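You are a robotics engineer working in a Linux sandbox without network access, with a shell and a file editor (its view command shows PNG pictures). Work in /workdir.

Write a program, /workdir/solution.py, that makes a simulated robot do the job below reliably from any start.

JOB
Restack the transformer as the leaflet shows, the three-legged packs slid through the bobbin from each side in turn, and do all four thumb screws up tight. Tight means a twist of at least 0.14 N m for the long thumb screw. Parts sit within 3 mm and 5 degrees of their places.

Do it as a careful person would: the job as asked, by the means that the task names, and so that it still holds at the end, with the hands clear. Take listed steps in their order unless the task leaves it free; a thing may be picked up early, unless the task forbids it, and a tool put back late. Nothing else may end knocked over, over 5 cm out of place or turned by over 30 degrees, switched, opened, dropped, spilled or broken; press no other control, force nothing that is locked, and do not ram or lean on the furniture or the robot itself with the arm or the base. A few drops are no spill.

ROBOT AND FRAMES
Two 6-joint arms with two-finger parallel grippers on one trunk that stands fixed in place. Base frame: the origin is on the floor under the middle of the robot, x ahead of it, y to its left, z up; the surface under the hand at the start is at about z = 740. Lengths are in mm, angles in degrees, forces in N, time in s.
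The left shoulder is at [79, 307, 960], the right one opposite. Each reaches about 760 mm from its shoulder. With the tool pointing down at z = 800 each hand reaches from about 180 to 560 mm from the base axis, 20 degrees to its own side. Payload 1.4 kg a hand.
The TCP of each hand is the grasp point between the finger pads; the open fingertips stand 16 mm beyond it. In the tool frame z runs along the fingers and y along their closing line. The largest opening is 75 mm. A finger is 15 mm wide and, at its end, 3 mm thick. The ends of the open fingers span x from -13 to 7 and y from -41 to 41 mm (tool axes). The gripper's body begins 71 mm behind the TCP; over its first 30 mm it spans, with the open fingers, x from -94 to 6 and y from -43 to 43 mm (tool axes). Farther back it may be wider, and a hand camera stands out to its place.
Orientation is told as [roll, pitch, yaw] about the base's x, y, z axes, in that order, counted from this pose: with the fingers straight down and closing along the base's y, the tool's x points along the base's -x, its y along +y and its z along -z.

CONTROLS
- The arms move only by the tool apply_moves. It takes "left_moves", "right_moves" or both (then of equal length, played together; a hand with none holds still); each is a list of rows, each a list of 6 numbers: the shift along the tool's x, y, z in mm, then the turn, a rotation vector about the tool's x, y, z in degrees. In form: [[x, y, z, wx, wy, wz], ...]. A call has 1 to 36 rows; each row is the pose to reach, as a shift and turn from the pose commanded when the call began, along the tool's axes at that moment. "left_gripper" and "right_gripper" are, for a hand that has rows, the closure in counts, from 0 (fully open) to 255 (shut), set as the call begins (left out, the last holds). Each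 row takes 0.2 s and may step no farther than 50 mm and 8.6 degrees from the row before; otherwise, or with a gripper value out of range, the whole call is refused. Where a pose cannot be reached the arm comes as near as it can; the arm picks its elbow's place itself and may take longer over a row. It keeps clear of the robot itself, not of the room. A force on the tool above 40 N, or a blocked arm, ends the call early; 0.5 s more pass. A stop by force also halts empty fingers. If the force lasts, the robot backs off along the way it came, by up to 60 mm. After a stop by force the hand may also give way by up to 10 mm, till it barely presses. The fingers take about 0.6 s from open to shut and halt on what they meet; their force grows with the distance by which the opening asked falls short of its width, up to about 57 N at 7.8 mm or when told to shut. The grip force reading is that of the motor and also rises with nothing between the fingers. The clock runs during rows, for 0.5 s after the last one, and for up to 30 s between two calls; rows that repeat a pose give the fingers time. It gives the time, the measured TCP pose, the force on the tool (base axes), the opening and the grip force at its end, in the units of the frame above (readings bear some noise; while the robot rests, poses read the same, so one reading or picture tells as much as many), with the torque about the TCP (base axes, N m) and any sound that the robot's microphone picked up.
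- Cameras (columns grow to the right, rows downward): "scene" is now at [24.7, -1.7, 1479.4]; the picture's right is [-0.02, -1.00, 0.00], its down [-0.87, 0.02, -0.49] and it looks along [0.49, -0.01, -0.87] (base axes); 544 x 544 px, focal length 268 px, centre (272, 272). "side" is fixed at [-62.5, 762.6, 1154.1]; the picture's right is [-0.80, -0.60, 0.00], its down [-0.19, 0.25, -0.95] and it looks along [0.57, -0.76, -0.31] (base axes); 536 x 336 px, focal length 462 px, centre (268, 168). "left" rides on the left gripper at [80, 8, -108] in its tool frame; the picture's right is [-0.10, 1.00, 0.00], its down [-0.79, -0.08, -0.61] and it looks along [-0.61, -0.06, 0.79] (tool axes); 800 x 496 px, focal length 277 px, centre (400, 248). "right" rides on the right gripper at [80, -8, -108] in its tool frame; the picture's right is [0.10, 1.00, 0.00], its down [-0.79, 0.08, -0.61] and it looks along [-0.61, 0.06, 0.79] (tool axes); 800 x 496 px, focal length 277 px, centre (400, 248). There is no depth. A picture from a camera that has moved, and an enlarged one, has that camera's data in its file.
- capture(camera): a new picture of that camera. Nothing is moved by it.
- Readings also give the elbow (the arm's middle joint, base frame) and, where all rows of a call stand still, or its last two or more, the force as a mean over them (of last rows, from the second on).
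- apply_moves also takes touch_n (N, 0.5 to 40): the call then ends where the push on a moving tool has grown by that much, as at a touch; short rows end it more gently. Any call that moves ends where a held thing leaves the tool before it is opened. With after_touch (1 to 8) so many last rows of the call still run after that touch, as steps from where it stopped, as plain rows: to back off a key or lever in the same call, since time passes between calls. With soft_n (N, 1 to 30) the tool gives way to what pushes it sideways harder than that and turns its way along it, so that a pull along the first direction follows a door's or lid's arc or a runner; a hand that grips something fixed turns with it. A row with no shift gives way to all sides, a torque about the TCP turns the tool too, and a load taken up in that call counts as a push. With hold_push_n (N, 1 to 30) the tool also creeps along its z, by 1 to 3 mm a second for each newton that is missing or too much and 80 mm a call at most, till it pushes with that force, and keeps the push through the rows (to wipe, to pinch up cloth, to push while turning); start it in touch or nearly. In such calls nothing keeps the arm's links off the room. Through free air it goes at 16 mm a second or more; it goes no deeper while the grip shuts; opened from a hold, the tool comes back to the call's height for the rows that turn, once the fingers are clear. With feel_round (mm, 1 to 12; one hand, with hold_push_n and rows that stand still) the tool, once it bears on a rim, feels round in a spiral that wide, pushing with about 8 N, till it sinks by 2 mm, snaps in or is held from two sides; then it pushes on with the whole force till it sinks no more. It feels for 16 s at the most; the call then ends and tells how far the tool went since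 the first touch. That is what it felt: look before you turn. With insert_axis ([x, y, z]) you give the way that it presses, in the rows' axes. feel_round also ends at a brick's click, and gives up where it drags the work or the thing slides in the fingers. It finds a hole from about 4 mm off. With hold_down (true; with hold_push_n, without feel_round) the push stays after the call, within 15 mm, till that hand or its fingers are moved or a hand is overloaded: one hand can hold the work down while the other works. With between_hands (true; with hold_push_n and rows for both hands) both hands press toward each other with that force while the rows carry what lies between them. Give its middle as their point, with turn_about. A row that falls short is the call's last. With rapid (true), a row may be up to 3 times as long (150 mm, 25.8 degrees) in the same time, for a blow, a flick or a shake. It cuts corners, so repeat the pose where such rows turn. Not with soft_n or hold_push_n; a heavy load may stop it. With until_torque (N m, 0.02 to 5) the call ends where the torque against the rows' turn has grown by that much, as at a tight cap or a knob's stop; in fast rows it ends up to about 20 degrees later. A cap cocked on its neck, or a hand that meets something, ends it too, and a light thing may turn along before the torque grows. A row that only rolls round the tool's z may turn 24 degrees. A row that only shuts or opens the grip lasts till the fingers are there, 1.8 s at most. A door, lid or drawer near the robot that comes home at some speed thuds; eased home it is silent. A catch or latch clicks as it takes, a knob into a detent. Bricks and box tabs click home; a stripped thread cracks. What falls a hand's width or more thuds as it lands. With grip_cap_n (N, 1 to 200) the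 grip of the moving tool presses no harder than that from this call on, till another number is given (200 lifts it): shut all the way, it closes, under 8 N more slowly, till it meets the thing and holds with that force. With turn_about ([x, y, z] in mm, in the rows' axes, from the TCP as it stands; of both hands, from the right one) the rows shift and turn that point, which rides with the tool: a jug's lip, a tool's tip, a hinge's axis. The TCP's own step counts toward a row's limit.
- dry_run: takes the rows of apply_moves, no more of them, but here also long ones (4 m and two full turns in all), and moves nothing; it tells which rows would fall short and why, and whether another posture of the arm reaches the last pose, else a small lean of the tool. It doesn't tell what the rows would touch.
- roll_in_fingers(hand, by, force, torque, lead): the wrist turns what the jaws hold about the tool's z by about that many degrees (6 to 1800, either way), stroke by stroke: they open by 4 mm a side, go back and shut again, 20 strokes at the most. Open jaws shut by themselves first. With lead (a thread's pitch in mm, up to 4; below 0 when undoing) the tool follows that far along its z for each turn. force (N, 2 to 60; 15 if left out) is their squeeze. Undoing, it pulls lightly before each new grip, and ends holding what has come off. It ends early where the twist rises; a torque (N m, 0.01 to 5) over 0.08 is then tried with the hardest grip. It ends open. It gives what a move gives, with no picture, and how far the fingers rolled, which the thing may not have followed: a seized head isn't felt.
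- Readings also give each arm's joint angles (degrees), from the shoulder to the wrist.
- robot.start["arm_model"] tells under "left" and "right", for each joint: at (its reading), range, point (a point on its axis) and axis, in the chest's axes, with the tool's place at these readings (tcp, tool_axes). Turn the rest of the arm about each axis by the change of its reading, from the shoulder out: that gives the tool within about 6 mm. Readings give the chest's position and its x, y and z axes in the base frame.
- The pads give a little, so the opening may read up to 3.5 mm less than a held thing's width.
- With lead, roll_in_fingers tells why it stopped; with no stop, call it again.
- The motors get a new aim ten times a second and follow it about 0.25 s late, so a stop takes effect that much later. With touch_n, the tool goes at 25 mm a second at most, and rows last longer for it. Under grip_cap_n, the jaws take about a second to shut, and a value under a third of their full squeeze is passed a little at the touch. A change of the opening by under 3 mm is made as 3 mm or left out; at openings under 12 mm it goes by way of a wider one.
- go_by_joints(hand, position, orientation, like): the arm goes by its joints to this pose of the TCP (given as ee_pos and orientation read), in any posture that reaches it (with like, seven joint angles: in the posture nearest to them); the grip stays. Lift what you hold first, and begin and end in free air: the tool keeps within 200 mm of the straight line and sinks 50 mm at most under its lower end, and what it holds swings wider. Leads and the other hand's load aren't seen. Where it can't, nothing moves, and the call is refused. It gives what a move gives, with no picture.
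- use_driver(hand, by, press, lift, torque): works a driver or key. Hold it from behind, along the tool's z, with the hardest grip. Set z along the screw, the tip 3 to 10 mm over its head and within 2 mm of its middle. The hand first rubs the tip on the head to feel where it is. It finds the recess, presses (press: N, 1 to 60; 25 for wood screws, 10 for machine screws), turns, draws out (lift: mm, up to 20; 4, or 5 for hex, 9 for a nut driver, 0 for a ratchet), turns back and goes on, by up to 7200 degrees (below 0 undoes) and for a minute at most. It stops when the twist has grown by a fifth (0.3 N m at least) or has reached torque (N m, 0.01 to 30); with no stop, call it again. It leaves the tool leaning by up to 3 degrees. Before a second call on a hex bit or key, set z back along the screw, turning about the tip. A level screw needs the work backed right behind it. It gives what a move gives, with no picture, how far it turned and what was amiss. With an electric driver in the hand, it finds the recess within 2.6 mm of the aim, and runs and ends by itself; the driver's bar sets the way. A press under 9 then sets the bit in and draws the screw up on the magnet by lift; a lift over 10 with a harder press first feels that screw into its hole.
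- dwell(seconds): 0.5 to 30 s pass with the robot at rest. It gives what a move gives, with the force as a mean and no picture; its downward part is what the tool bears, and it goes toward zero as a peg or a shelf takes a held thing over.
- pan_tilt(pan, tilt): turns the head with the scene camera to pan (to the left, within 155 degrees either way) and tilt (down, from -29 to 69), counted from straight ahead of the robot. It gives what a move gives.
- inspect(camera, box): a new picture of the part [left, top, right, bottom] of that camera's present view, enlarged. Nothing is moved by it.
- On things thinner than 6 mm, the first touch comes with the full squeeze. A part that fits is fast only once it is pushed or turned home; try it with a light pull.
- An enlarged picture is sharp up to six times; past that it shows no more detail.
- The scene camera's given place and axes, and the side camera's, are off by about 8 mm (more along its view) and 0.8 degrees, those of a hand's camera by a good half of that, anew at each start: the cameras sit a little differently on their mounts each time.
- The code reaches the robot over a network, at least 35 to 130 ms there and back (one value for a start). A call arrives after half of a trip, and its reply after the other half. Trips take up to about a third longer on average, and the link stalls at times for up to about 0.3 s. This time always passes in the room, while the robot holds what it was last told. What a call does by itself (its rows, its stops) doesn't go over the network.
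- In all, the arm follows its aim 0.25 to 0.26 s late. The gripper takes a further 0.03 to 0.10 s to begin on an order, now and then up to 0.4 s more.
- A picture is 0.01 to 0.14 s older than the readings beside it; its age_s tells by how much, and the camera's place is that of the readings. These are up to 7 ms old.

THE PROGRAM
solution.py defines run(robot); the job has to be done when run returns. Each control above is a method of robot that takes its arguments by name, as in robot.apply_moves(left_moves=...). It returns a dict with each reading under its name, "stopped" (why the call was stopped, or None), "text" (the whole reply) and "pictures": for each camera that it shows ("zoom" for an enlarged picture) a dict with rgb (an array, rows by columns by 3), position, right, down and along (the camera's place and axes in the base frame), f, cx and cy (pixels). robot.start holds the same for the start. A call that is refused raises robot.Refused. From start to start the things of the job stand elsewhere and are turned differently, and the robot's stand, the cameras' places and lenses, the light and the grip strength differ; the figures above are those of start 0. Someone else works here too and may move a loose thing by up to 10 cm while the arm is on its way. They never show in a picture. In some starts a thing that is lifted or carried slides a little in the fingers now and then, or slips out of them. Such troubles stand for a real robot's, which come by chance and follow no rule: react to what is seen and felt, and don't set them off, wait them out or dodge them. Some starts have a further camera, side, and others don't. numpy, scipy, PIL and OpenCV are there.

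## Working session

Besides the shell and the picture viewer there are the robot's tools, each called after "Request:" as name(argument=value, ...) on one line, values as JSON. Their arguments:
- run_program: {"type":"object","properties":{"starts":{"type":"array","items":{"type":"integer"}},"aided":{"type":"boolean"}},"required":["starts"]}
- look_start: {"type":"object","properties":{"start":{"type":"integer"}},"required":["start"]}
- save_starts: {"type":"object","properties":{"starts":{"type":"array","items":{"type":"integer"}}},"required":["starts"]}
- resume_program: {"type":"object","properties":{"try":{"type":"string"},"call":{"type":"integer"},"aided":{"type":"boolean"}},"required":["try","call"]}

Start 0 reads:
clock: 0.0
left_ee_pos: [292.3, 407.5, 968.7]
left_orientation: [0.3, 0.5, 0.5]
left_wrist_force: [-0.1, 0.1, 0.4]
left_torque: [0.01, 0.02, 0.02]
left_opening: 74.9
left_grip_force: 0.1
left_joint angles: [-21.1, 5.7, 0.0, 101.2, 73.5, 90.4, -20.5]
left_elbow: [102.8, 317.0, 1223.1]
right_ee_pos: [345.0, -261.0, 971.5]
right_orientation: [0.5, -0.2, 0.5]
right_wrist_force: [-0.7, -1.1, -0.5]
right_torque: [-0.01, -0.01, -0.04]
right_opening: 74.9
right_grip_force: 0.0
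right_joint angles: [6.6, 12.7, 0.0, 92.3, 74.7, 89.6, 6.1]
right_elbow: [138.0, -291.2, 1217.9]
chest position: [-0.1, -0.0, 960.0]
chest axes: [[1.0, 0.0, 0.0], [0.0, 1.0, 0.0], [0.0, 0.0, 1.0]]
head pan, tilt: [-1.3, 60.9]
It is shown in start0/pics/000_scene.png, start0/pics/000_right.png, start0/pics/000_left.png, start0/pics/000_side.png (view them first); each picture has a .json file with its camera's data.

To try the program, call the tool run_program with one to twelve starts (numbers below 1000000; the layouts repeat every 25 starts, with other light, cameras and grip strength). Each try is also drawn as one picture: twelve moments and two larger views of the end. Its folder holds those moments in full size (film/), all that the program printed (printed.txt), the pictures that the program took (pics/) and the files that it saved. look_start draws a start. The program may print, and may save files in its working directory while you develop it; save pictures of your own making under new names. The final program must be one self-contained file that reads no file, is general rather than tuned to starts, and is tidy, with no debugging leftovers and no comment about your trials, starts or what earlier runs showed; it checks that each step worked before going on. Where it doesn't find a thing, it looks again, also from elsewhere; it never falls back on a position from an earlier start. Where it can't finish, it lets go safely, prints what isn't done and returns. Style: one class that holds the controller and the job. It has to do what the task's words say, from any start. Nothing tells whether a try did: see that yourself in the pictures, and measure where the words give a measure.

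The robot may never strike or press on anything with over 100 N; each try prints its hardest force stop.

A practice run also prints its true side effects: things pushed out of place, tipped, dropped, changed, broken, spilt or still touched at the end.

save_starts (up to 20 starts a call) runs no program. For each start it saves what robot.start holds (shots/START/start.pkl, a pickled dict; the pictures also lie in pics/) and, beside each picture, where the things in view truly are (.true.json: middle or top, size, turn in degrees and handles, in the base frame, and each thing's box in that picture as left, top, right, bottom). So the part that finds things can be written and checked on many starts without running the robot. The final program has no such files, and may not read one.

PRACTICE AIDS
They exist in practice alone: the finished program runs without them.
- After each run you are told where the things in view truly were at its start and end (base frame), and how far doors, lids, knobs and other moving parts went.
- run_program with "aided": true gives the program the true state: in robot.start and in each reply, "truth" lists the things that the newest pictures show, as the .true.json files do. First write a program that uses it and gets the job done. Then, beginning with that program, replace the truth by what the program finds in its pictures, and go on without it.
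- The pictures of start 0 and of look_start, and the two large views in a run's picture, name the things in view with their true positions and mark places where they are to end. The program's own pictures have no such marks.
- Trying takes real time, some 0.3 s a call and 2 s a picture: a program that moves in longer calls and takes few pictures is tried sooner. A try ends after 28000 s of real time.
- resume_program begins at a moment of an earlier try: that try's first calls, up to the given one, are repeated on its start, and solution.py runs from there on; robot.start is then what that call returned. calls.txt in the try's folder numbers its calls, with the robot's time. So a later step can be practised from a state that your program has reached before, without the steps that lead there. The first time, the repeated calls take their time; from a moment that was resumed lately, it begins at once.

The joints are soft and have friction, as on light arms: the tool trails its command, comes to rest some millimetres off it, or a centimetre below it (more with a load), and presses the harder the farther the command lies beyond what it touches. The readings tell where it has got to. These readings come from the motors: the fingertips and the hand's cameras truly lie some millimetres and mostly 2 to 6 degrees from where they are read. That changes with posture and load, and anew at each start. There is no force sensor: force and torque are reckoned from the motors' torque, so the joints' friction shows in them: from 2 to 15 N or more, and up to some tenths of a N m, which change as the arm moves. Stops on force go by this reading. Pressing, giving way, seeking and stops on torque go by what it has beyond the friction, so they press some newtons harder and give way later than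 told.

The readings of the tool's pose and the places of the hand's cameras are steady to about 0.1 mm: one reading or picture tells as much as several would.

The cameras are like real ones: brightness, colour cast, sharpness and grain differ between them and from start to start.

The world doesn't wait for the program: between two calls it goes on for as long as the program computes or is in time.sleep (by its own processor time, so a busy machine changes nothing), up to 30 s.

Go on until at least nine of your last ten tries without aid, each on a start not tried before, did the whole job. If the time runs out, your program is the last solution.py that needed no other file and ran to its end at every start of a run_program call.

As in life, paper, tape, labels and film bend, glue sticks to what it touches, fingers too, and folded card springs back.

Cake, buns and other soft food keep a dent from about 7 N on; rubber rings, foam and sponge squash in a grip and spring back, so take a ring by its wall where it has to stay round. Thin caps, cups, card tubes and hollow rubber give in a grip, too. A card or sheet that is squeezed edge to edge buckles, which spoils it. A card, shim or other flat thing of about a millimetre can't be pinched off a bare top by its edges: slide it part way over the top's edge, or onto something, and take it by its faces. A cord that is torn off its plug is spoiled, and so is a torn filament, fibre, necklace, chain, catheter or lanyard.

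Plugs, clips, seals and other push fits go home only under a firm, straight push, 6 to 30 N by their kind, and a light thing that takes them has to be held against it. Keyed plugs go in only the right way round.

```bash
cd /workdir; ls -laR . | head -50; cat start0/pics/*.json; nproc; free -g; python3 -V; pip list 2>/dev/null
```

```text
.:
total 16
drwxr-xr-x  4 agent agent 4096 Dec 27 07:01 .
drwxr-xr-x 22 root  root  4096 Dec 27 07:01 ..
drwxr-xr-x  2 agent agent 4096 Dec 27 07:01 pics
drwxr-xr-x  3 agent agent 4096 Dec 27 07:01 start0

./pics:
total 8
drwxr-xr-x 2 agent agent 4096 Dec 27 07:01 .
drwxr-xr-x 4 agent agent 4096 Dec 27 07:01 ..

./start0:
total 12
drwxr-xr-x 3 agent agent 4096 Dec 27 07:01 .
drwxr-xr-x 4 agent agent 4096 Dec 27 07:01 ..
drwxr-xr-x 2 agent agent 4096 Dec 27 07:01 pics

./start0/pics:
total 1756
drwxr-xr-x 2 agent agent   4096 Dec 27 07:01 .
drwxr-xr-x 3 agent agent   4096 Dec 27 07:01 ..
-rw-r--r-- 1 agent agent    194 Jan  1  1970 000_left.json
-rw-r--r-- 1 agent agent 523659 Jan  1  1970 000_left.png
-rw-r--r-- 1 agent agent    197 Jan  1  1970 000_right.json
-rw-r--r-- 1 agent agent 459142 Jan  1  1970 000_right.png
-rw-r--r-- 1 agent agent    193 Jan  1  1970 000_scene.json
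-rw-r--r-- 1 agent agent 460771 Jan  1  1970 000_scene.png
-rw-r--r-- 1 agent agent    197 Jan  1  1970 000_side.json
-rw-r--r-- 1 agent agent 321804 Jan  1  1970 000_side.png
{"position": [213.8, 414.1, 1076.9], "right": [0.0887, 0.9961, 0.0028], "down": [0.793, -0.0723, 0.605], "along": [0.6028, -0.0515, -0.7963], "f": 277.1, "cx": 400.0, "cy": 248.0, "age_s": 0.05}{"position": [265.5, -270.8, 1078.3], "right": [-0.1047, 0.9945, 0.0067], "down": [0.7835, 0.0785, 0.6164], "along": [0.6125, 0.0698, -0.7874], "f": 277.1, "cx": 400.0, "cy": 248.0, "age_s": 0.035}{"position": [24.7, -1.7, 1479.4], "right": [-0.0232, -0.9997, 0.0], "down": [-0.8736, 0.0203, -0.4862], "along": [0.486, -0.0113, -0.8739], "f": 267.5, "cx": 272.0, "cy": 272.0, "age_s": 0.05}{"position": [-62.5, 762.6, 1154.1], "right": [-0.8005, -0.5993, 0.0], "down": [-0.1875, 0.2504, -0.9498], "along": [0.5692, -0.7604, -0.3128], "f": 461.6, "cx": 268.0, "cy": 168.0, "age_s": 0.045}2
               total        used        free      shared  buff/cache   available
Mem:               3           0           3           0           0           3
Swap:              0           0           0
Python 3.13.15
```

View /workdir/start0/pics/000_scene.png

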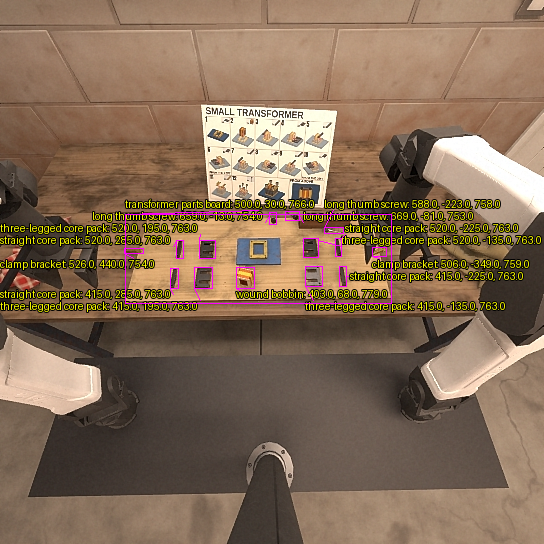

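View /workdir/start0/pics/000_right.png

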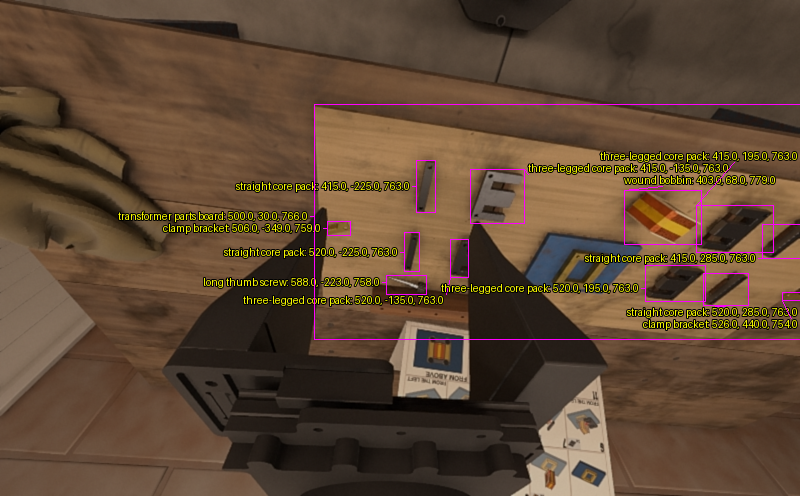

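View /workdir/start0/pics/000_left.png

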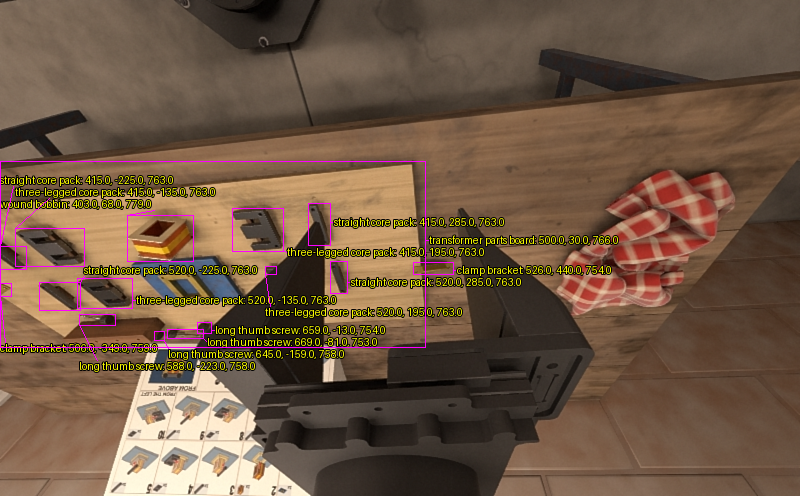

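View /workdir/start0/pics/000_side.png

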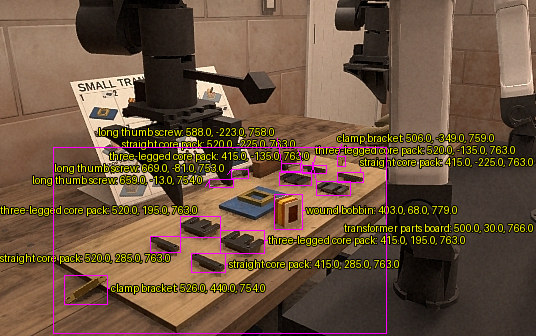

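Request:
save_starts(starts=[0,1,2,3,4,5,6,7,8,9,10,11])

```text
shots/0: start.pkl, pics/000_scene.true.json, pics/000_right.true.json, pics/000_left.true.json, pics/000_side.true.json
shots/1: start.pkl, pics/000_scene.true.json, pics/000_right.true.json, pics/000_left.true.json, pics/000_side.true.json
shots/2: start.pkl, pics/000_scene.true.json, pics/000_right.true.json, pics/000_left.true.json, pics/000_side.true.json
shots/3: start.pkl, pics/000_scene.true.json, pics/000_right.true.json, pics/000_left.true.json, pics/000_side.true.json
shots/4: start.pkl, pics/000_scene.true.json, pics/000_right.true.json, pics/000_left.true.json, pics/000_side.true.json
shots/5: start.pkl, pics/000_scene.true.json, pics/000_right.true.json, pics/000_left.true.json, pics/000_side.true.json
shots/6: start.pkl, pics/000_scene.true.json, pics/000_right.true.json, pics/000_left.true.json, pics/000_side.true.json
shots/7: start.pkl, pics/000_scene.true.json, pics/000_right.true.json, pics/000_left.true.json, pics/000_side.true.json
shots/8: start.pkl, pics/000_scene.true.json, pics/000_right.true.json, pics/000_left.true.json, pics/000_side.true.json
shots/9: start.pkl, pics/000_scene.true.json, pics/000_right.true.json, pics/000_left.true.json, pics/000_side.true.json
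shots/10: start.pkl, pics/000_scene.true.json, pics/000_right.true.json, pics/000_left.true.json, pics/000_side.true.json
shots/11: start.pkl, pics/000_scene.true.json, pics/000_right.true.json, pics/000_left.true.json, pics/000_side.true.json
```

```bash
cd /workdir; cat > solution.py <<'E'
import numpy as np, pickle
from PIL import Image
def run(robot):
    s=robot.start
    for k,v in s.items():
        if k!='pictures': print(k, v)
    for box in ([195,100,345,210],[200,112,270,172],[265,112,340,172],[200,150,275,210],[265,150,340,210],[230,225,290,295],[250,195,360,245],[160,225,230,300],[295,225,400,300],[110,225,170,285]):
        r=robot.inspect(camera='scene',box=box)
        z=r['pictures']['zoom']
        print(z['rgb'].shape,z['f'],z['cx'],z['cy'])
    print(r['text'])
    print(r.keys())
E
```

```text
(no output)
```

Request:
run_program(starts=[0], aided=true)

```text
start 0: the program ran to its end; ended at 1 s after 10 calls; force stops 0; side effects: none; picture: runs/002_start0/film.png
truly, at the start (base frame, mm): wound bobbin middle [403.0, 68.0, 779.0], turned -15.0 degrees; straight core pack middle [415.0, 285.0, 763.0], turned -90.0 degrees; three-legged core pack middle [415.0, -135.0, 763.0], turned -90.0 degrees; straight core pack middle [415.0, -225.0, 763.0], turned -90.0 degrees; three-legged core pack middle [415.0, 195.0, 763.0], turned 90.0 degrees; straight core pack middle [520.0, 285.0, 763.0], turned -90.0 degrees; three-legged core pack middle [520.0, -135.0, 763.0], turned -90.0 degrees; straight core pack middle [520.0, -225.0, 763.0], turned -90.0 degrees; three-legged core pack middle [520.0, 195.0, 763.0], turned 90.0 degrees; clamp bracket middle [506.0, -349.0, 759.0], turned -158.0 degrees; clamp bracket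 middle [526.0, 440.0, 754.0], turned 172.0 degrees; long thumb screw middle [669.0, -81.0, 753.0], turned 0.0 degrees; long thumb screw middle [645.0, -159.0, 758.0], turned -40.0 degrees; long thumb screw middle [659.0, -13.0, 754.0], turned -26.0 degrees; long thumb screw middle [588.0, -223.0, 758.0], turned -163.0 degrees; transformer parts board middle [500.0, 30.0, 766.0], turned -90.0 degrees
truly, at the end (base frame, mm): wound bobbin middle [403.0, 68.0, 779.0], turned -15.0 degrees; straight core pack middle [415.0, 285.0, 763.0], turned -90.0 degrees; three-legged core pack middle [415.0, -135.0, 763.0], turned -90.0 degrees; straight core pack middle [415.0, -225.0, 763.0], turned -90.0 degrees; three-legged core pack middle [415.0, 195.0, 763.0], turned 90.0 degrees; straight core pack middle [520.0, 285.0, 763.0], turned -90.0 degrees; three-legged core pack middle [520.0, -135.0, 763.0], turned -90.0 degrees; straight core pack middle [520.0, -225.0, 763.0], turned -90.0 degrees; three-legged core pack middle [520.0, 195.0, 763.0], turned 90.0 degrees; clamp bracket middle [506.0, -349.0, 759.0], turned -158.0 degrees; clamp bracket middle [526.0, 440.0, 754.0], turned 172.0 degrees; long thumb screw middle [669.0, -81.0, 753.0], turned 0.0 degrees; long thumb screw middle [645.0, -159.0, 758.0], turned -40.0 degrees; long thumb screw middle [659.0, -13.0, 754.0], turned -26.0 degrees; long thumb screw middle [588.0, -223.0, 758.0], turned -163.0 degrees; transformer parts board middle [500.0, 30.0, 766.0], turned -90.0 degrees
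.0]}, {'name': 'long thumb screw', 'centre': [645.0, -159.0, 758.0], 'size': [18.0, 18.0, 66.0], 'yaw': -40.0, 'tilt': 83, 'foot_top_z': [743.0, 773.0]}, {'name': 'long thumb screw', 'centre': [659.0, -13.0, 754.0], 'size': [18.0, 18.0, 66.0], 'yaw': -26.0, 'tilt': 72, 'foot_top_z': [733.0, 774.0]}, {'name': 'long thumb screw', 'centre': [588.0, -223.0, 758.0], 'size': [18.0, 18.0, 66.0], 'yaw': -163.0, 'tilt': 83, 'foot_top_z': [743.0, 773.0]}, {'name': 'transformer parts board', 'centre': [500.0, 30.0, 766.0], 'size': [780.0, 310.0, 53.0], 'yaw': -90.0, 'tilt': 0, 'foot_top_z': [740.0, 793.0]}]
arm_model {'left': {'at': [-21.05, 5.74, 0.0, 101.21, 73.46, 90.45, -20.53], 'range': [[-148.0, 173.0], [-88.0, 118.0], [0.0, 0.0], [2.0, 175.0], [-88.0, 88.0], [2.0, 178.0], [-118.0, 118.0]], 'point': [[60.0, 300.0, -40.9], [78.7, 307.2, 0.0], [78.7, 307.2, 0.0], [103.3, 316.7, 262.7], [338.4, 407.1, 248.6], [374.7, 421.2, 174.3], [337.5, 407.1, 139.3]], 'axis': [[0.0, 0.0, -1.0], [-0.3593, 0.9332, 0.0], [0.0, 0.0, 0.0], [-0.3593, 0.9332, 0.0], [-0.3593, 0.9332, 0.0], [0.9332, 0.3592, -0.0072], [0.0095, -0.0047, 0.9999]], 'slides': [False, False, False, False, False, False, False], 'tcp': [292.3, 407.3, 8.8], 'tool_axes': [[-0.9999, -0.0092, 0.0094], [-0.0091, 0.9999, 0.0048], [-0.0095, 0.0047, -0.9999]]}, 'right': {'at': [6.59, 12.73, 0.0, 92.28, 74.69, 89.57, 6.14], 'range': [[-148.0, 173.0], [-88.0, 118.0], [0.0, 0.0], [2.0, 175.0], [-88.0, 88.0], [2.0, 178.0], [-118.0, 118.0]], 'point': [[60.0, -300.0, -40.9], [79.9, -297.7, 0.0], [79.9, -297.7, 0.0], [137.7, -291.0, 257.5], [388.2, -262.1, 252.0], [427.8, -257.5, 178.2], [388.7, -261.8, 142.7]], 'axis': [[0.0, 0.0, 1.0], [-0.1148, 0.9934, 0.0], [0.0, 0.0, 0.0], [-0.1148, 0.9934, 0.0], [-0.1148, 0.9934, 0.0], [-0.9934, -0.1148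, -0.0051], [0.0042, 0.008, -1.0]], 'slides': [False, False, False, False, False, False, False], 'tcp': [345.2, -261.0, 11.5], 'tool_axes': [[-1.0, -0.0079, -0.0042], [-0.0079, 0.9999, 0.008], [0.0042, 0.008, -1.0]]}}
(544, 544, 3) 970.0 279.3 696.3
(544, 544, 3) 2078.6 559.5 1282.3
(544, 544, 3) 1940.1 50.8 1214.9
(544, 544, 3) 1940.1 522.2 939.3
(544, 544, 3) 1940.1 50.8 939.3
(544, 544, 3) 2078.6 365.3 365.3
(544, 544, 3) 1322.8 108.8 529.2
(544, 544, 3) 1940.1 830.5 340.9
(544, 544, 3) 1385.8 -119.2 321.2
(544, 544, 3) 2425.1 1468.8 426.1
9.07 times; it has an f, cx and cy of its own
dict_keys(['stopped', 'text', '9.07 times; it has an f, cx and cy of its own', 'truth', 'pictures'])
```

```bash
cd /workdir; ls -R runs/002_start0 | head -60; cat runs/002_start0/printed.txt | cut -c1-1500 | head -40; cat shots/0/pics/000_scene.true.json; ls shots/0/pics
```

```text
runs/002_start0:
calls.txt
film
film.png
pics
printed.txt
solution.py

runs/002_start0/film:
00_0s.png
01_0s.png
02_0s.png
03_0s.png
04_0s.png
05_0s.png
06_1s.png
07_1s.png
08_1s.png
09_1s.png
10_1s.png
11_1s.png

runs/002_start0/pics:
000_left.json
000_left.png
000_right.json
000_right.png
000_scene.json
000_scene.png
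000_side.json
000_side.png
001_zoom.json
001_zoom.png
002_zoom.json
002_zoom.png
003_zoom.json
003_zoom.png
004_zoom.json
004_zoom.png
005_zoom.json
005_zoom.png
006_zoom.json
006_zoom.png
007_zoom.json
007_zoom.png
008_zoom.json
008_zoom.png
009_zoom.json
009_zoom.png
010_zoom.json
010_zoom.png
stopped None
text clock: 0.0
left_ee_pos: [292.3, 407.5, 968.7]
left_orientation: [0.3, 0.5, 0.5]
left_wrist_force: [-0.1, 0.1, 0.4]
left_torque: [0.01, 0.02, 0.02]
left_opening: 74.9
left_grip_force: 0.1
left_joint angles: [-21.1, 5.7, 0.0, 101.2, 73.5, 90.4, -20.5]
left_elbow: [102.8, 317.0, 1223.1]
right_ee_pos: [345.0, -261.0, 971.5]
right_orientation: [0.5, -0.2, 0.5]
right_wrist_force: [-0.7, -1.1, -0.5]
right_torque: [-0.01, -0.01, -0.04]
right_opening: 74.9
right_grip_force: 0.0
right_joint angles: [6.6, 12.7, 0.0, 92.3, 74.7, 89.6, 6.1]
right_elbow: [138.0, -291.2, 1217.9]
chest position: [-0.1, -0.0, 960.0]
chest axes: [[1.0, 0.0, 0.0], [0.0, 1.0, 0.0], [0.0, 0.0, 1.0]]
head pan, tilt: [-1.3, 60.9]
clock 0.0
left_ee_pos [292.3, 407.5, 968.7]
left_orientation [0.3, 0.5, 0.5]
left_wrist_force [-0.1, 0.1, 0.4]
left_torque [0.01, 0.02, 0.02]
left_opening 74.9
left_grip_force 0.1
left_joint angles [-21.1, 5.7, 0.0, 101.2, 73.5, 90.4, -20.5]
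left_elbow [102.8, 317.0, 1223.1]
right_ee_pos [345.0, -261.0, 971.5]
right_orientation [0.5, -0.2, 0.5]
right_wrist_force [-0.7, -1.1, -0.5]
right_torque [-0.01, -0.01, -0.04]
right_opening 74.9
right_grip_force 0.0
right_joint angles [6.6, 12.7, 0.0, 92.3, 74.7, 89.6, 6.1]
right_elbow [138.0, -291.2, 1217.9]
chest position [-0.1, -0.0, 960.0]
chest axes [[1.0, 0.0, 0.0], [0.0, 1.0, 0.0], [0.0, 0.0, 1.0]]
{"time_s": 0.0, "things": [{"name": "wound bobbin", "centre": [403.0, 68.0, 779.0], "size": [32.0, 43.0, 54.0], "yaw": -15.0, "tilt": 0, "foot_top_z": [752.0, 805.0], "box": [236, 267, 254, 288]}, {"name": "straight core pack", "centre": [415.0, 285.0, 763.0], "size": [11.0, 66.0, 8.0], "yaw": -90.0, "tilt": 0, "foot_top_z": [759.0, 767.0], "box": [170, 268, 178, 288]}, {"name": "three-legged core pack", "centre": [415.0, -135.0, 763.0], "size": [44.0, 66.0, 8.0], "yaw": -90.0, "tilt": 0, "foot_top_z": [759.0, 767.0], "box": [305, 266, 322, 286]}, {"name": "straight core pack", "centre": [415.0, -225.0, 763.0], "size": [11.0, 66.0, 8.0], "yaw": -90.0, "tilt": 0, "foot_top_z": [759.0, 767.0], "box": [339, 266, 346, 286]}, {"name": "three-legged core pack", "centre": [415.0, 195.0, 763.0], "size": [44.0, 66.0, 8.0], "yaw": 90.0, "tilt": 0, "foot_top_z": [759.0, 767.0], "box": [194, 267, 212, 288]}, {"name": "straight core pack", "centre": [520.0, 285.0, 763.0], "size": [11.0, 66.0, 8.0], "yaw": -90.0, "tilt": 0, "foot_top_z": [759.0, 767.0], "box": [176, 240, 183, 258]}, {"name": "three-legged core pack", "centre": [520.0, -135.0, 763.0], "size": [44.0, 66.0, 8.0], "yaw": -90.0, "tilt": 0, "foot_top_z": [759.0, 767.0], "box": [303, 238, 318, 257]}, {"name": "straight core pack", "centre": [520.0, -225.0, 763.0], "size": [11.0, 66.0, 8.0], "yaw": -90.0, "tilt": 0, "foot_top_z":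 [759.0, 767.0], "box": [335, 238, 341, 256]}, {"name": "three-legged core pack", "centre": [520.0, 195.0, 763.0], "size": [44.0, 66.0, 8.0], "yaw": 90.0, "tilt": 0, "foot_top_z": [759.0, 767.0], "box": [199, 240, 215, 258]}, {"name": "clamp bracket", "centre": [506.0, -349.0, 759.0], "size": [15.0, 66.0, 14.0], "yaw": -158.0, "tilt": 0, "foot_top_z": [752.0, 766.0], "box": [372, 247, 386, 256]}, {"name": "clamp bracket", "centre": [526.0, 440.0, 754.0], "size": [15.0, 66.0, 14.0], "yaw": 172.0, "tilt": 13, "foot_top_z": [740.0, 769.0], "box": [124, 248, 143, 253]}, {"name": "long thumb screw", "centre": [669.0, -81.0, 753.0], "size": [18.0, 18.0, 66.0], "yaw": 0.0, "tilt": 69, "foot_top_z": [731.0, 775.0], "box": [285, 211, 299, 220]}, {"name": "long thumb screw", "centre": [645.0, -159.0, 758.0], "size": [18.0, 18.0, 66.0], "yaw": -40.0, "tilt": 83, "foot_top_z": [743.0, 773.0]}, {"name": "long thumb screw", "centre": [659.0, -13.0, 754.0], "size": [18.0, 18.0, 66.0], "yaw": -26.0, "tilt": 72, "foot_top_z": [733.0, 774.0], "box": [269, 212, 276, 224]}, {"name": "long thumb screw", "centre": [588.0, -223.0, 758.0], "size": [18.0, 18.0, 66.0], "yaw": -163.0, "tilt": 83, "foot_top_z": [743.0, 773.0], "box": [324, 227, 343, 233]}, {"name": "transformer parts board", "centre": [500.0, 30.0, 766.0], "size": [780.0, 310.0, 53.0], "yaw": -90.0, "tilt": 0, "foot_top_z": [740.0, 793.0], "box": [125, 214, 391, 303]}]}000_left.json
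000_left.png
000_left.true.json
000_right.json
000_right.png
000_right.true.json
000_scene.json
000_scene.png
000_scene.true.json
000_side.json
000_side.png
000_side.true.json
```

```bash
cd /workdir; mkdir -p tmp; cat > mont.py <<'E'
import sys
from PIL import Image
def mont(files,out,cols=2,scale=1.0):
    ims=[Image.open(f).convert('RGB') for f in files]
    ims=[i.resize((int(i.width*scale),int(i.height*scale)),Image.LANCZOS) for i in ims]
    w=max(i.width for i in ims);h=max(i.height for i in ims)
    rows=(len(ims)+cols-1)//cols
    m=Image.new('RGB',(w*cols,h*rows))
    for k,i in enumerate(ims): m.paste(i,((k%cols)*w,(k//cols)*h))
    m.save(out)
if __name__=='__main__':
    mont(sys.argv[4:],sys.argv[1],int(sys.argv[2]),float(sys.argv[3]))
E
P=runs/002_start0/pics; python3 mont.py tmp/a.png 2 1.3 $P/00[2-5]_zoom.png;  python3 mont.py tmp/b.png 3 1 $P/00[16789]_zoom.png $P/010_zoom.png
```

```text
(no output)
```

View /workdir/tmp/a.png

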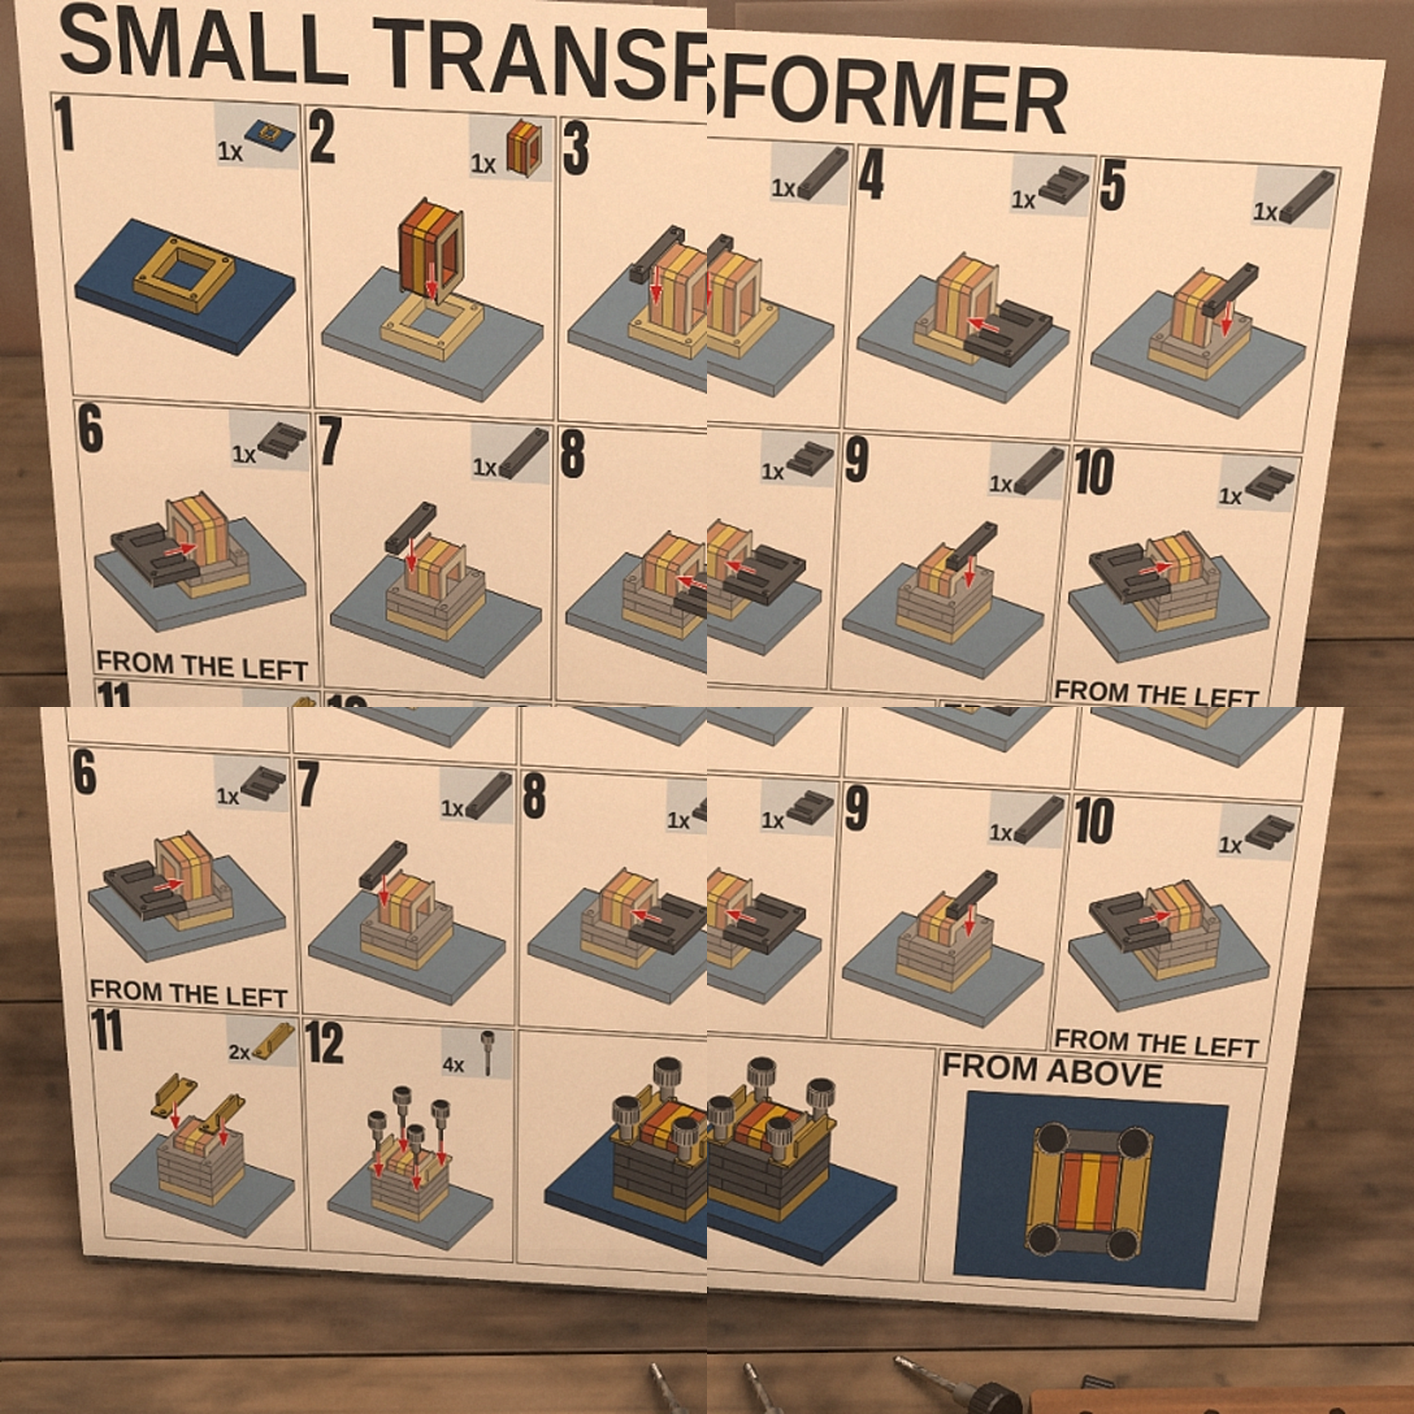

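View /workdir/tmp/b.png

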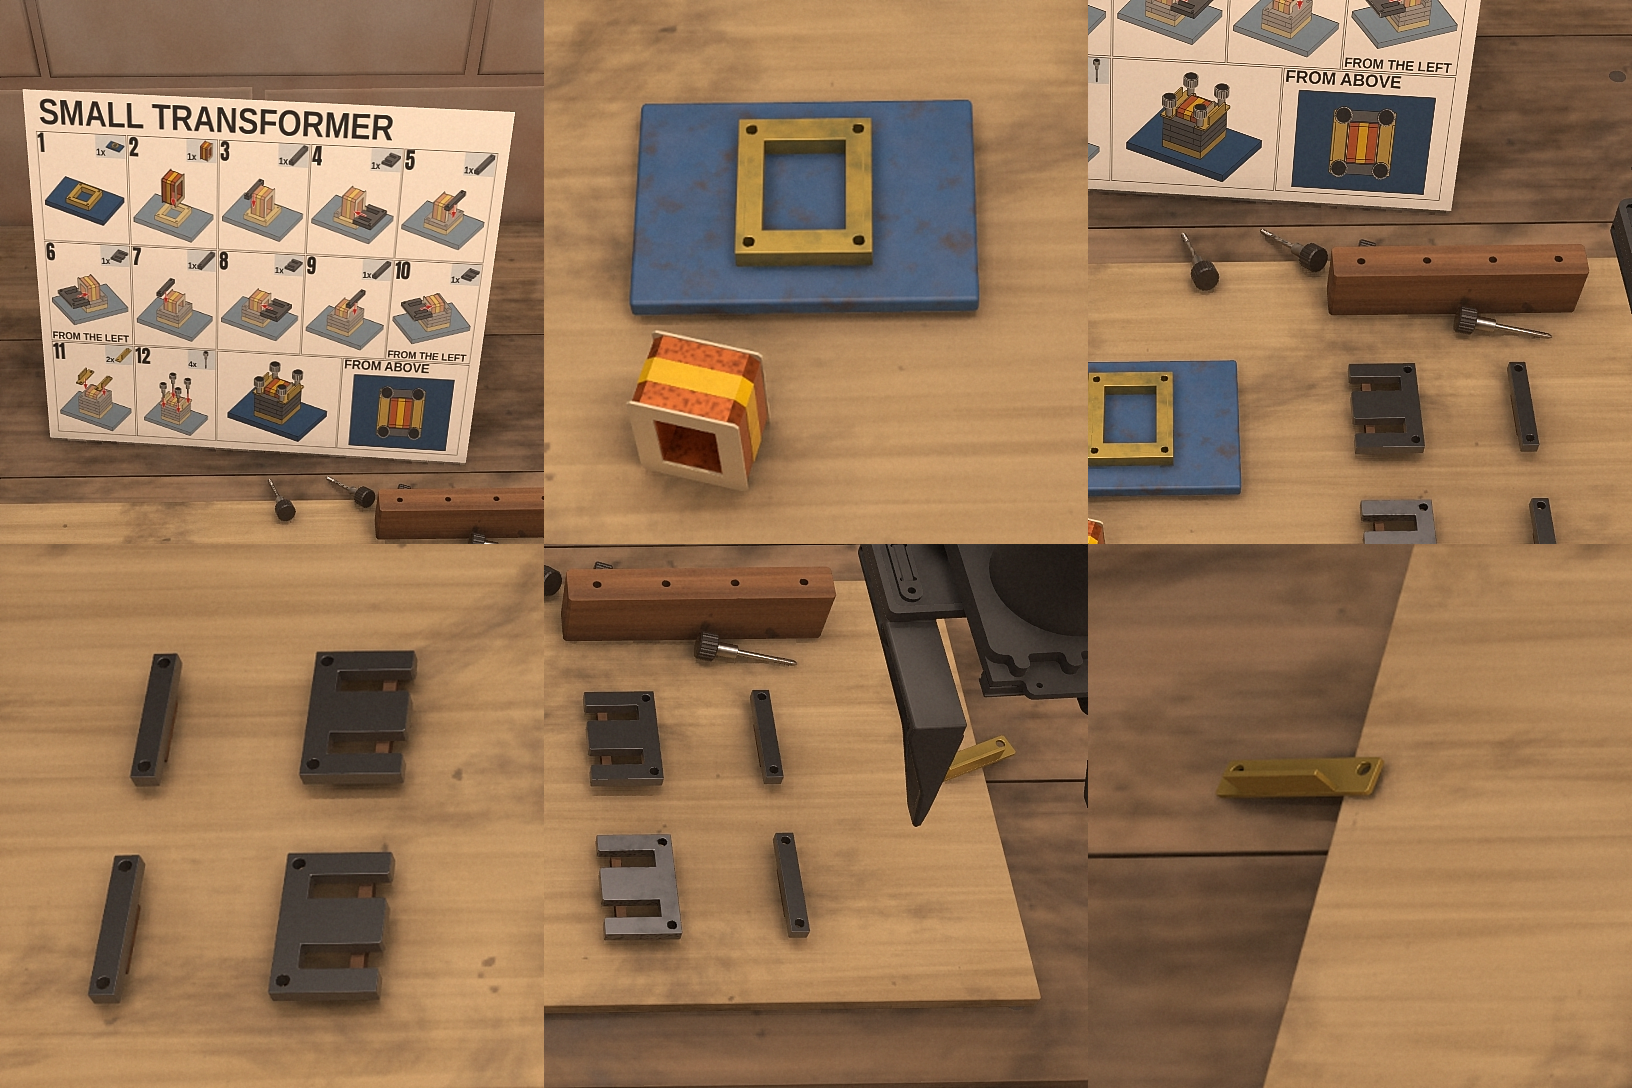

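```bash
cd /workdir; cat > tr.py <<'E'
import json,sys,glob
for s in sys.argv[1:]:
    th={}
    for f in glob.glob(f'shots/{s}/pics/*.true.json'):
        for t in json.load(open(f))['things']:
            th[(t['name'],tuple(t['centre']))]=t
    print('--',s)
    for k in sorted(th):
        t=th[k]; print('  ',t['name'][:12].ljust(12),t['centre'],t['size'],t['yaw'],t['tilt'],t['foot_top_z'], {a:b for a,b in t.items() if a not in('name','centre','size','yaw','tilt','foot_top_z','box')} or '')
E
python3 tr.py 1 2 3 4 5 6; python3 mont.py tmp/a.png 4 0.9 $(for i in 0 1 2 3 4 5 6 7 8 9 10 11; do echo shots/$i/pics/000_scene.png; done)
```

```text
-- 1
   clamp bracke [252.0, -395.0, 759.0] [15.0, 66.0, 14.0] -18.0 0 [752.0, 766.0] 
   clamp bracke [435.0, 294.0, 759.0] [15.0, 66.0, 14.0] 74.0 0 [752.0, 766.0] 
   long thumb s [312.0, -383.0, 758.0] [18.0, 18.0, 66.0] -119.0 83 [743.0, 773.0] 
   long thumb s [429.0, -290.0, 758.0] [18.0, 18.0, 66.0] -109.0 83 [743.0, 773.0] 
   long thumb s [496.0, -344.0, 758.0] [18.0, 18.0, 66.0] -141.0 83 [743.0, 773.0] 
   long thumb s [595.0, -59.0, 746.0] [18.0, 18.0, 66.0] 42.0 83 [729.0, 763.0] 
   straight cor [315.0, -325.0, 763.0] [11.0, 66.0, 8.0] -90.0 0 [759.0, 767.0] 
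   straight cor [315.0, 185.0, 763.0] [11.0, 66.0, 8.0] -90.0 0 [759.0, 767.0] 
   straight cor [420.0, -325.0, 763.0] [11.0, 66.0, 8.0] -90.0 0 [759.0, 767.0] 
   straight cor [420.0, 185.0, 763.0] [11.0, 66.0, 8.0] -90.0 0 [759.0, 767.0] 
   three-legged [315.0, -235.0, 763.0] [44.0, 66.0, 8.0] -90.0 0 [759.0, 767.0] 
   three-legged [315.0, 96.0, 763.0] [44.0, 66.0, 8.0] 90.0 0 [759.0, 767.0] 
   three-legged [420.0, -235.0, 763.0] [44.0, 66.0, 8.0] -90.0 0 [759.0, 767.0] 
   three-legged [420.0, 96.0, 763.0] [44.0, 66.0, 8.0] 90.0 0 [759.0, 767.0] 
   transformer  [410.0, -70.0, 763.0] [140.0, 100.0, 22.0] -90.0 0 [752.0, 774.0] 
   wound bobbin [261.0, 6.0, 779.0] [32.0, 43.0, 54.0] 18.0 0 [752.0, 805.0] 
-- 2
   clamp bracke [438.0, 346.0, 759.0] [15.0, 66.0, 14.0] -38.0 0 [752.0, 766.0] 
   clamp bracke [527.0, -379.0, 747.0] [15.0, 66.0, 14.0] 81.0 0 [740.0, 754.0] 
   long thumb s [345.0, -276.0, 754.0] [18.0, 18.0, 66.0] 156.0 74 [734.0, 774.0] 
   long thumb s [476.0, -268.0, 758.0] [18.0, 18.0, 66.0] -52.0 83 [743.0, 773.0] 
   long thumb s [529.0, -251.0, 758.0] [18.0, 18.0, 66.0] 78.0 83 [743.0, 773.0] 
   long thumb s [578.0, -260.0, 758.0] [18.0, 18.0, 66.0] -49.0 83 [743.0, 773.0] 
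   straight cor [415.0, -225.0, 763.0] [11.0, 66.0, 8.0] -90.0 0 [759.0, 767.0] 
   straight cor [415.0, 285.0, 763.0] [11.0, 66.0, 8.0] -90.0 0 [759.0, 767.0] 
   straight cor [520.0, -225.0, 763.0] [11.0, 66.0, 8.0] -90.0 0 [759.0, 767.0] 
   straight cor [520.0, 285.0, 763.0] [11.0, 66.0, 8.0] -90.0 0 [759.0, 767.0] 
   three-legged [415.0, -135.0, 763.0] [44.0, 66.0, 8.0] -90.0 0 [759.0, 767.0] 
   three-legged [415.0, 195.0, 763.0] [44.0, 66.0, 8.0] 90.0 0 [759.0, 767.0] 
   three-legged [520.0, -135.0, 763.0] [44.0, 66.0, 8.0] -90.0 0 [759.0, 767.0] 
   three-legged [520.0, 195.0, 763.0] [44.0, 66.0, 8.0] 90.0 0 [759.0, 767.0] 
   transformer  [500.0, 30.0, 766.0] [780.0, 310.0, 53.0] -90.0 0 [740.0, 793.0] 
   wound bobbin [420.0, 115.0, 779.0] [32.0, 43.0, 54.0] -86.0 0 [752.0, 805.0] 
-- 3
   clamp bracke [416.0, 383.0, 759.0] [15.0, 66.0, 14.0] 18.0 0 [752.0, 766.0] 
   clamp bracke [498.0, -334.0, 759.0] [15.0, 66.0, 14.0] 125.0 0 [752.0, 766.0] 
   long thumb s [510.0, -192.0, 758.0] [18.0, 18.0, 66.0] -112.0 83 [743.0, 773.0] 
   long thumb s [556.0, -264.0, 758.0] [18.0, 18.0, 66.0] 15.0 83 [743.0, 773.0] 
   long thumb s [626.0, 86.0, 758.0] [18.0, 18.0, 66.0] 27.0 83 [743.0, 773.0] 
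   long thumb s [655.0, -265.0, 754.0] [18.0, 18.0, 66.0] -18.0 99 [737.0, 771.0] 
   straight cor [415.0, -225.0, 763.0] [11.0, 66.0, 8.0] -90.0 0 [759.0, 767.0] 
   straight cor [415.0, 285.0, 763.0] [11.0, 66.0, 8.0] -90.0 0 [759.0, 767.0] 
   straight cor [520.0, -225.0, 763.0] [11.0, 66.0, 8.0] -90.0 0 [759.0, 767.0] 
   straight cor [520.0, 285.0, 763.0] [11.0, 66.0, 8.0] -90.0 0 [759.0, 767.0] 
   three-legged [415.0, -135.0, 763.0] [44.0, 66.0, 8.0] -90.0 0 [759.0, 767.0] 
   three-legged [415.0, 195.0, 763.0] [44.0, 66.0, 8.0] 90.0 0 [759.0, 767.0] 
   three-legged [520.0, -135.0, 763.0] [44.0, 66.0, 8.0] -90.0 0 [759.0, 767.0] 
   three-legged [520.0, 195.0, 763.0] [44.0, 66.0, 8.0] 90.0 0 [759.0, 767.0] 
   transformer  [500.0, 30.0, 766.0] [780.0, 310.0, 53.0] -90.0 0 [740.0, 793.0] 
   wound bobbin [405.0, 49.0, 779.0] [32.0, 43.0, 54.0] -14.0 0 [752.0, 805.0] 
-- 4
   clamp bracke [292.0, 403.0, 759.0] [15.0, 66.0, 14.0] -78.0 0 [752.0, 766.0] 
   clamp bracke [354.0, -379.0, 755.0] [15.0, 66.0, 14.0] 156.0 14 [740.0, 769.0] 
   long thumb s [266.0, -286.0, 758.0] [18.0, 18.0, 66.0] -179.0 83 [743.0, 773.0] 
   long thumb s [332.0, -257.0, 758.0] [18.0, 18.0, 66.0] 119.0 83 [743.0, 773.0] 
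   long thumb s [378.0, -262.0, 758.0] [18.0, 18.0, 66.0] 7.0 83 [743.0, 773.0] 
   long thumb s [574.0, 40.0, 746.0] [18.0, 18.0, 66.0] -11.0 83 [729.0, 763.0] 
   straight cor [315.0, -225.0, 763.0] [11.0, 66.0, 8.0] -90.0 0 [759.0, 767.0] 
   straight cor [315.0, 285.0, 763.0] [11.0, 66.0, 8.0] -90.0 0 [759.0, 767.0] 
   straight cor [420.0, -225.0, 763.0] [11.0, 66.0, 8.0] -90.0 0 [759.0, 767.0] 
   straight cor [420.0, 285.0, 763.0] [11.0, 66.0, 8.0] -90.0 0 [759.0, 767.0] 
   three-legged [315.0, -135.0, 763.0] [44.0, 66.0, 8.0] -90.0 0 [759.0, 767.0] 
   three-legged [315.0, 196.0, 763.0] [44.0, 66.0, 8.0] 90.0 0 [759.0, 767.0] 
   three-legged [420.0, -135.0, 763.0] [44.0, 66.0, 8.0] -90.0 0 [759.0, 767.0] 
   three-legged [420.0, 196.0, 763.0] [44.0, 66.0, 8.0] 90.0 0 [759.0, 767.0] 
   transformer  [410.0, 30.0, 763.0] [140.0, 100.0, 22.0] -90.0 0 [752.0, 774.0] 
   wound bobbin [310.0, 20.0, 779.0] [32.0, 43.0, 54.0] -50.0 0 [752.0, 805.0] 
-- 5
   clamp bracke [298.0, -245.0, 759.0] [15.0, 66.0, 14.0] -165.0 0 [752.0, 766.0] 
   clamp bracke [370.0, 554.0, 747.0] [15.0, 66.0, 14.0] -56.0 0 [740.0, 754.0] 
   long thumb s [493.0, -196.0, 758.0] [18.0, 18.0, 66.0] 136.0 83 [743.0, 773.0] 
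   long thumb s [531.0, 243.0, 758.0] [18.0, 18.0, 66.0] -20.0 82 [744.0, 771.0] 
   long thumb s [554.0, -50.0, 754.0] [18.0, 18.0, 66.0] -97.0 99 [738.0, 770.0] 
   long thumb s [555.0, -198.0, 754.0] [18.0, 18.0, 66.0] -43.0 99 [736.0, 772.0] 
   straight cor [315.0, -125.0, 763.0] [11.0, 66.0, 8.0] -90.0 0 [759.0, 767.0] 
   straight cor [315.0, 385.0, 763.0] [11.0, 66.0, 8.0] -90.0 0 [759.0, 767.0] 
   straight cor [420.0, -125.0, 763.0] [11.0, 66.0, 8.0] -90.0 0 [759.0, 767.0] 
   straight cor [420.0, 385.0, 763.0] [11.0, 66.0, 8.0] -90.0 0 [759.0, 767.0] 
   three-legged [315.0, -35.0, 763.0] [44.0, 66.0, 8.0] -90.0 0 [759.0, 767.0] 
   three-legged [315.0, 295.0, 763.0] [44.0, 66.0, 8.0] 90.0 0 [759.0, 767.0] 
   three-legged [420.0, -35.0, 763.0] [44.0, 66.0, 8.0] -90.0 0 [759.0, 767.0] 
   three-legged [420.0, 295.0, 763.0] [44.0, 66.0, 8.0] 90.0 0 [759.0, 767.0] 
   transformer  [410.0, 130.0, 763.0] [140.0, 100.0, 22.0] -90.0 0 [752.0, 774.0] 
   wound bobbin [443.0, 238.0, 779.0] [32.0, 43.0, 54.0] 180.0 0 [752.0, 805.0] 
-- 6
   clamp bracke [447.0, 474.0, 758.0] [15.0, 66.0, 14.0] 52.0 29 [740.0, 776.0] 
   clamp bracke [478.0, -283.0, 759.0] [15.0, 66.0, 14.0] -168.0 0 [752.0, 766.0] 
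   long thumb s [222.0, -27.0, 746.0] [18.0, 18.0, 66.0] 166.0 83 [731.0, 761.0] 
   long thumb s [293.0, -137.0, 758.0] [18.0, 18.0, 66.0] -98.0 83 [743.0, 773.0] 
   long thumb s [488.0, -86.0, 758.0] [18.0, 18.0, 66.0] 39.0 83 [743.0, 773.0] 
   long thumb s [566.0, 1.0, 753.0] [18.0, 18.0, 66.0] -24.0 69 [731.0, 775.0] 
   straight cor [315.0, -175.0, 763.0] [11.0, 66.0, 8.0] -90.0 0 [759.0, 767.0] 
   straight cor [315.0, 335.0, 763.0] [11.0, 66.0, 8.0] -90.0 0 [759.0, 767.0] 
   straight cor [420.0, -175.0, 763.0] [11.0, 66.0, 8.0] -90.0 0 [759.0, 767.0] 
   straight cor [420.0, 335.0, 763.0] [11.0, 66.0, 8.0] -90.0 0 [759.0, 767.0] 
   three-legged [315.0, -85.0, 763.0] [44.0, 66.0, 8.0] -90.0 0 [759.0, 767.0] 
   three-legged [315.0, 245.0, 763.0] [44.0, 66.0, 8.0] 90.0 0 [759.0, 767.0] 
   three-legged [420.0, -85.0, 763.0] [44.0, 66.0, 8.0] -90.0 0 [759.0, 767.0] 
   three-legged [420.0, 245.0, 763.0] [44.0, 66.0, 8.0] 90.0 0 [759.0, 767.0] 
   transformer  [410.0, 80.0, 763.0] [140.0, 100.0, 22.0] -90.0 0 [752.0, 774.0] 
   wound bobbin [318.0, 151.0, 779.0] [32.0, 43.0, 54.0] 92.0 0 [752.0, 805.0] 
```

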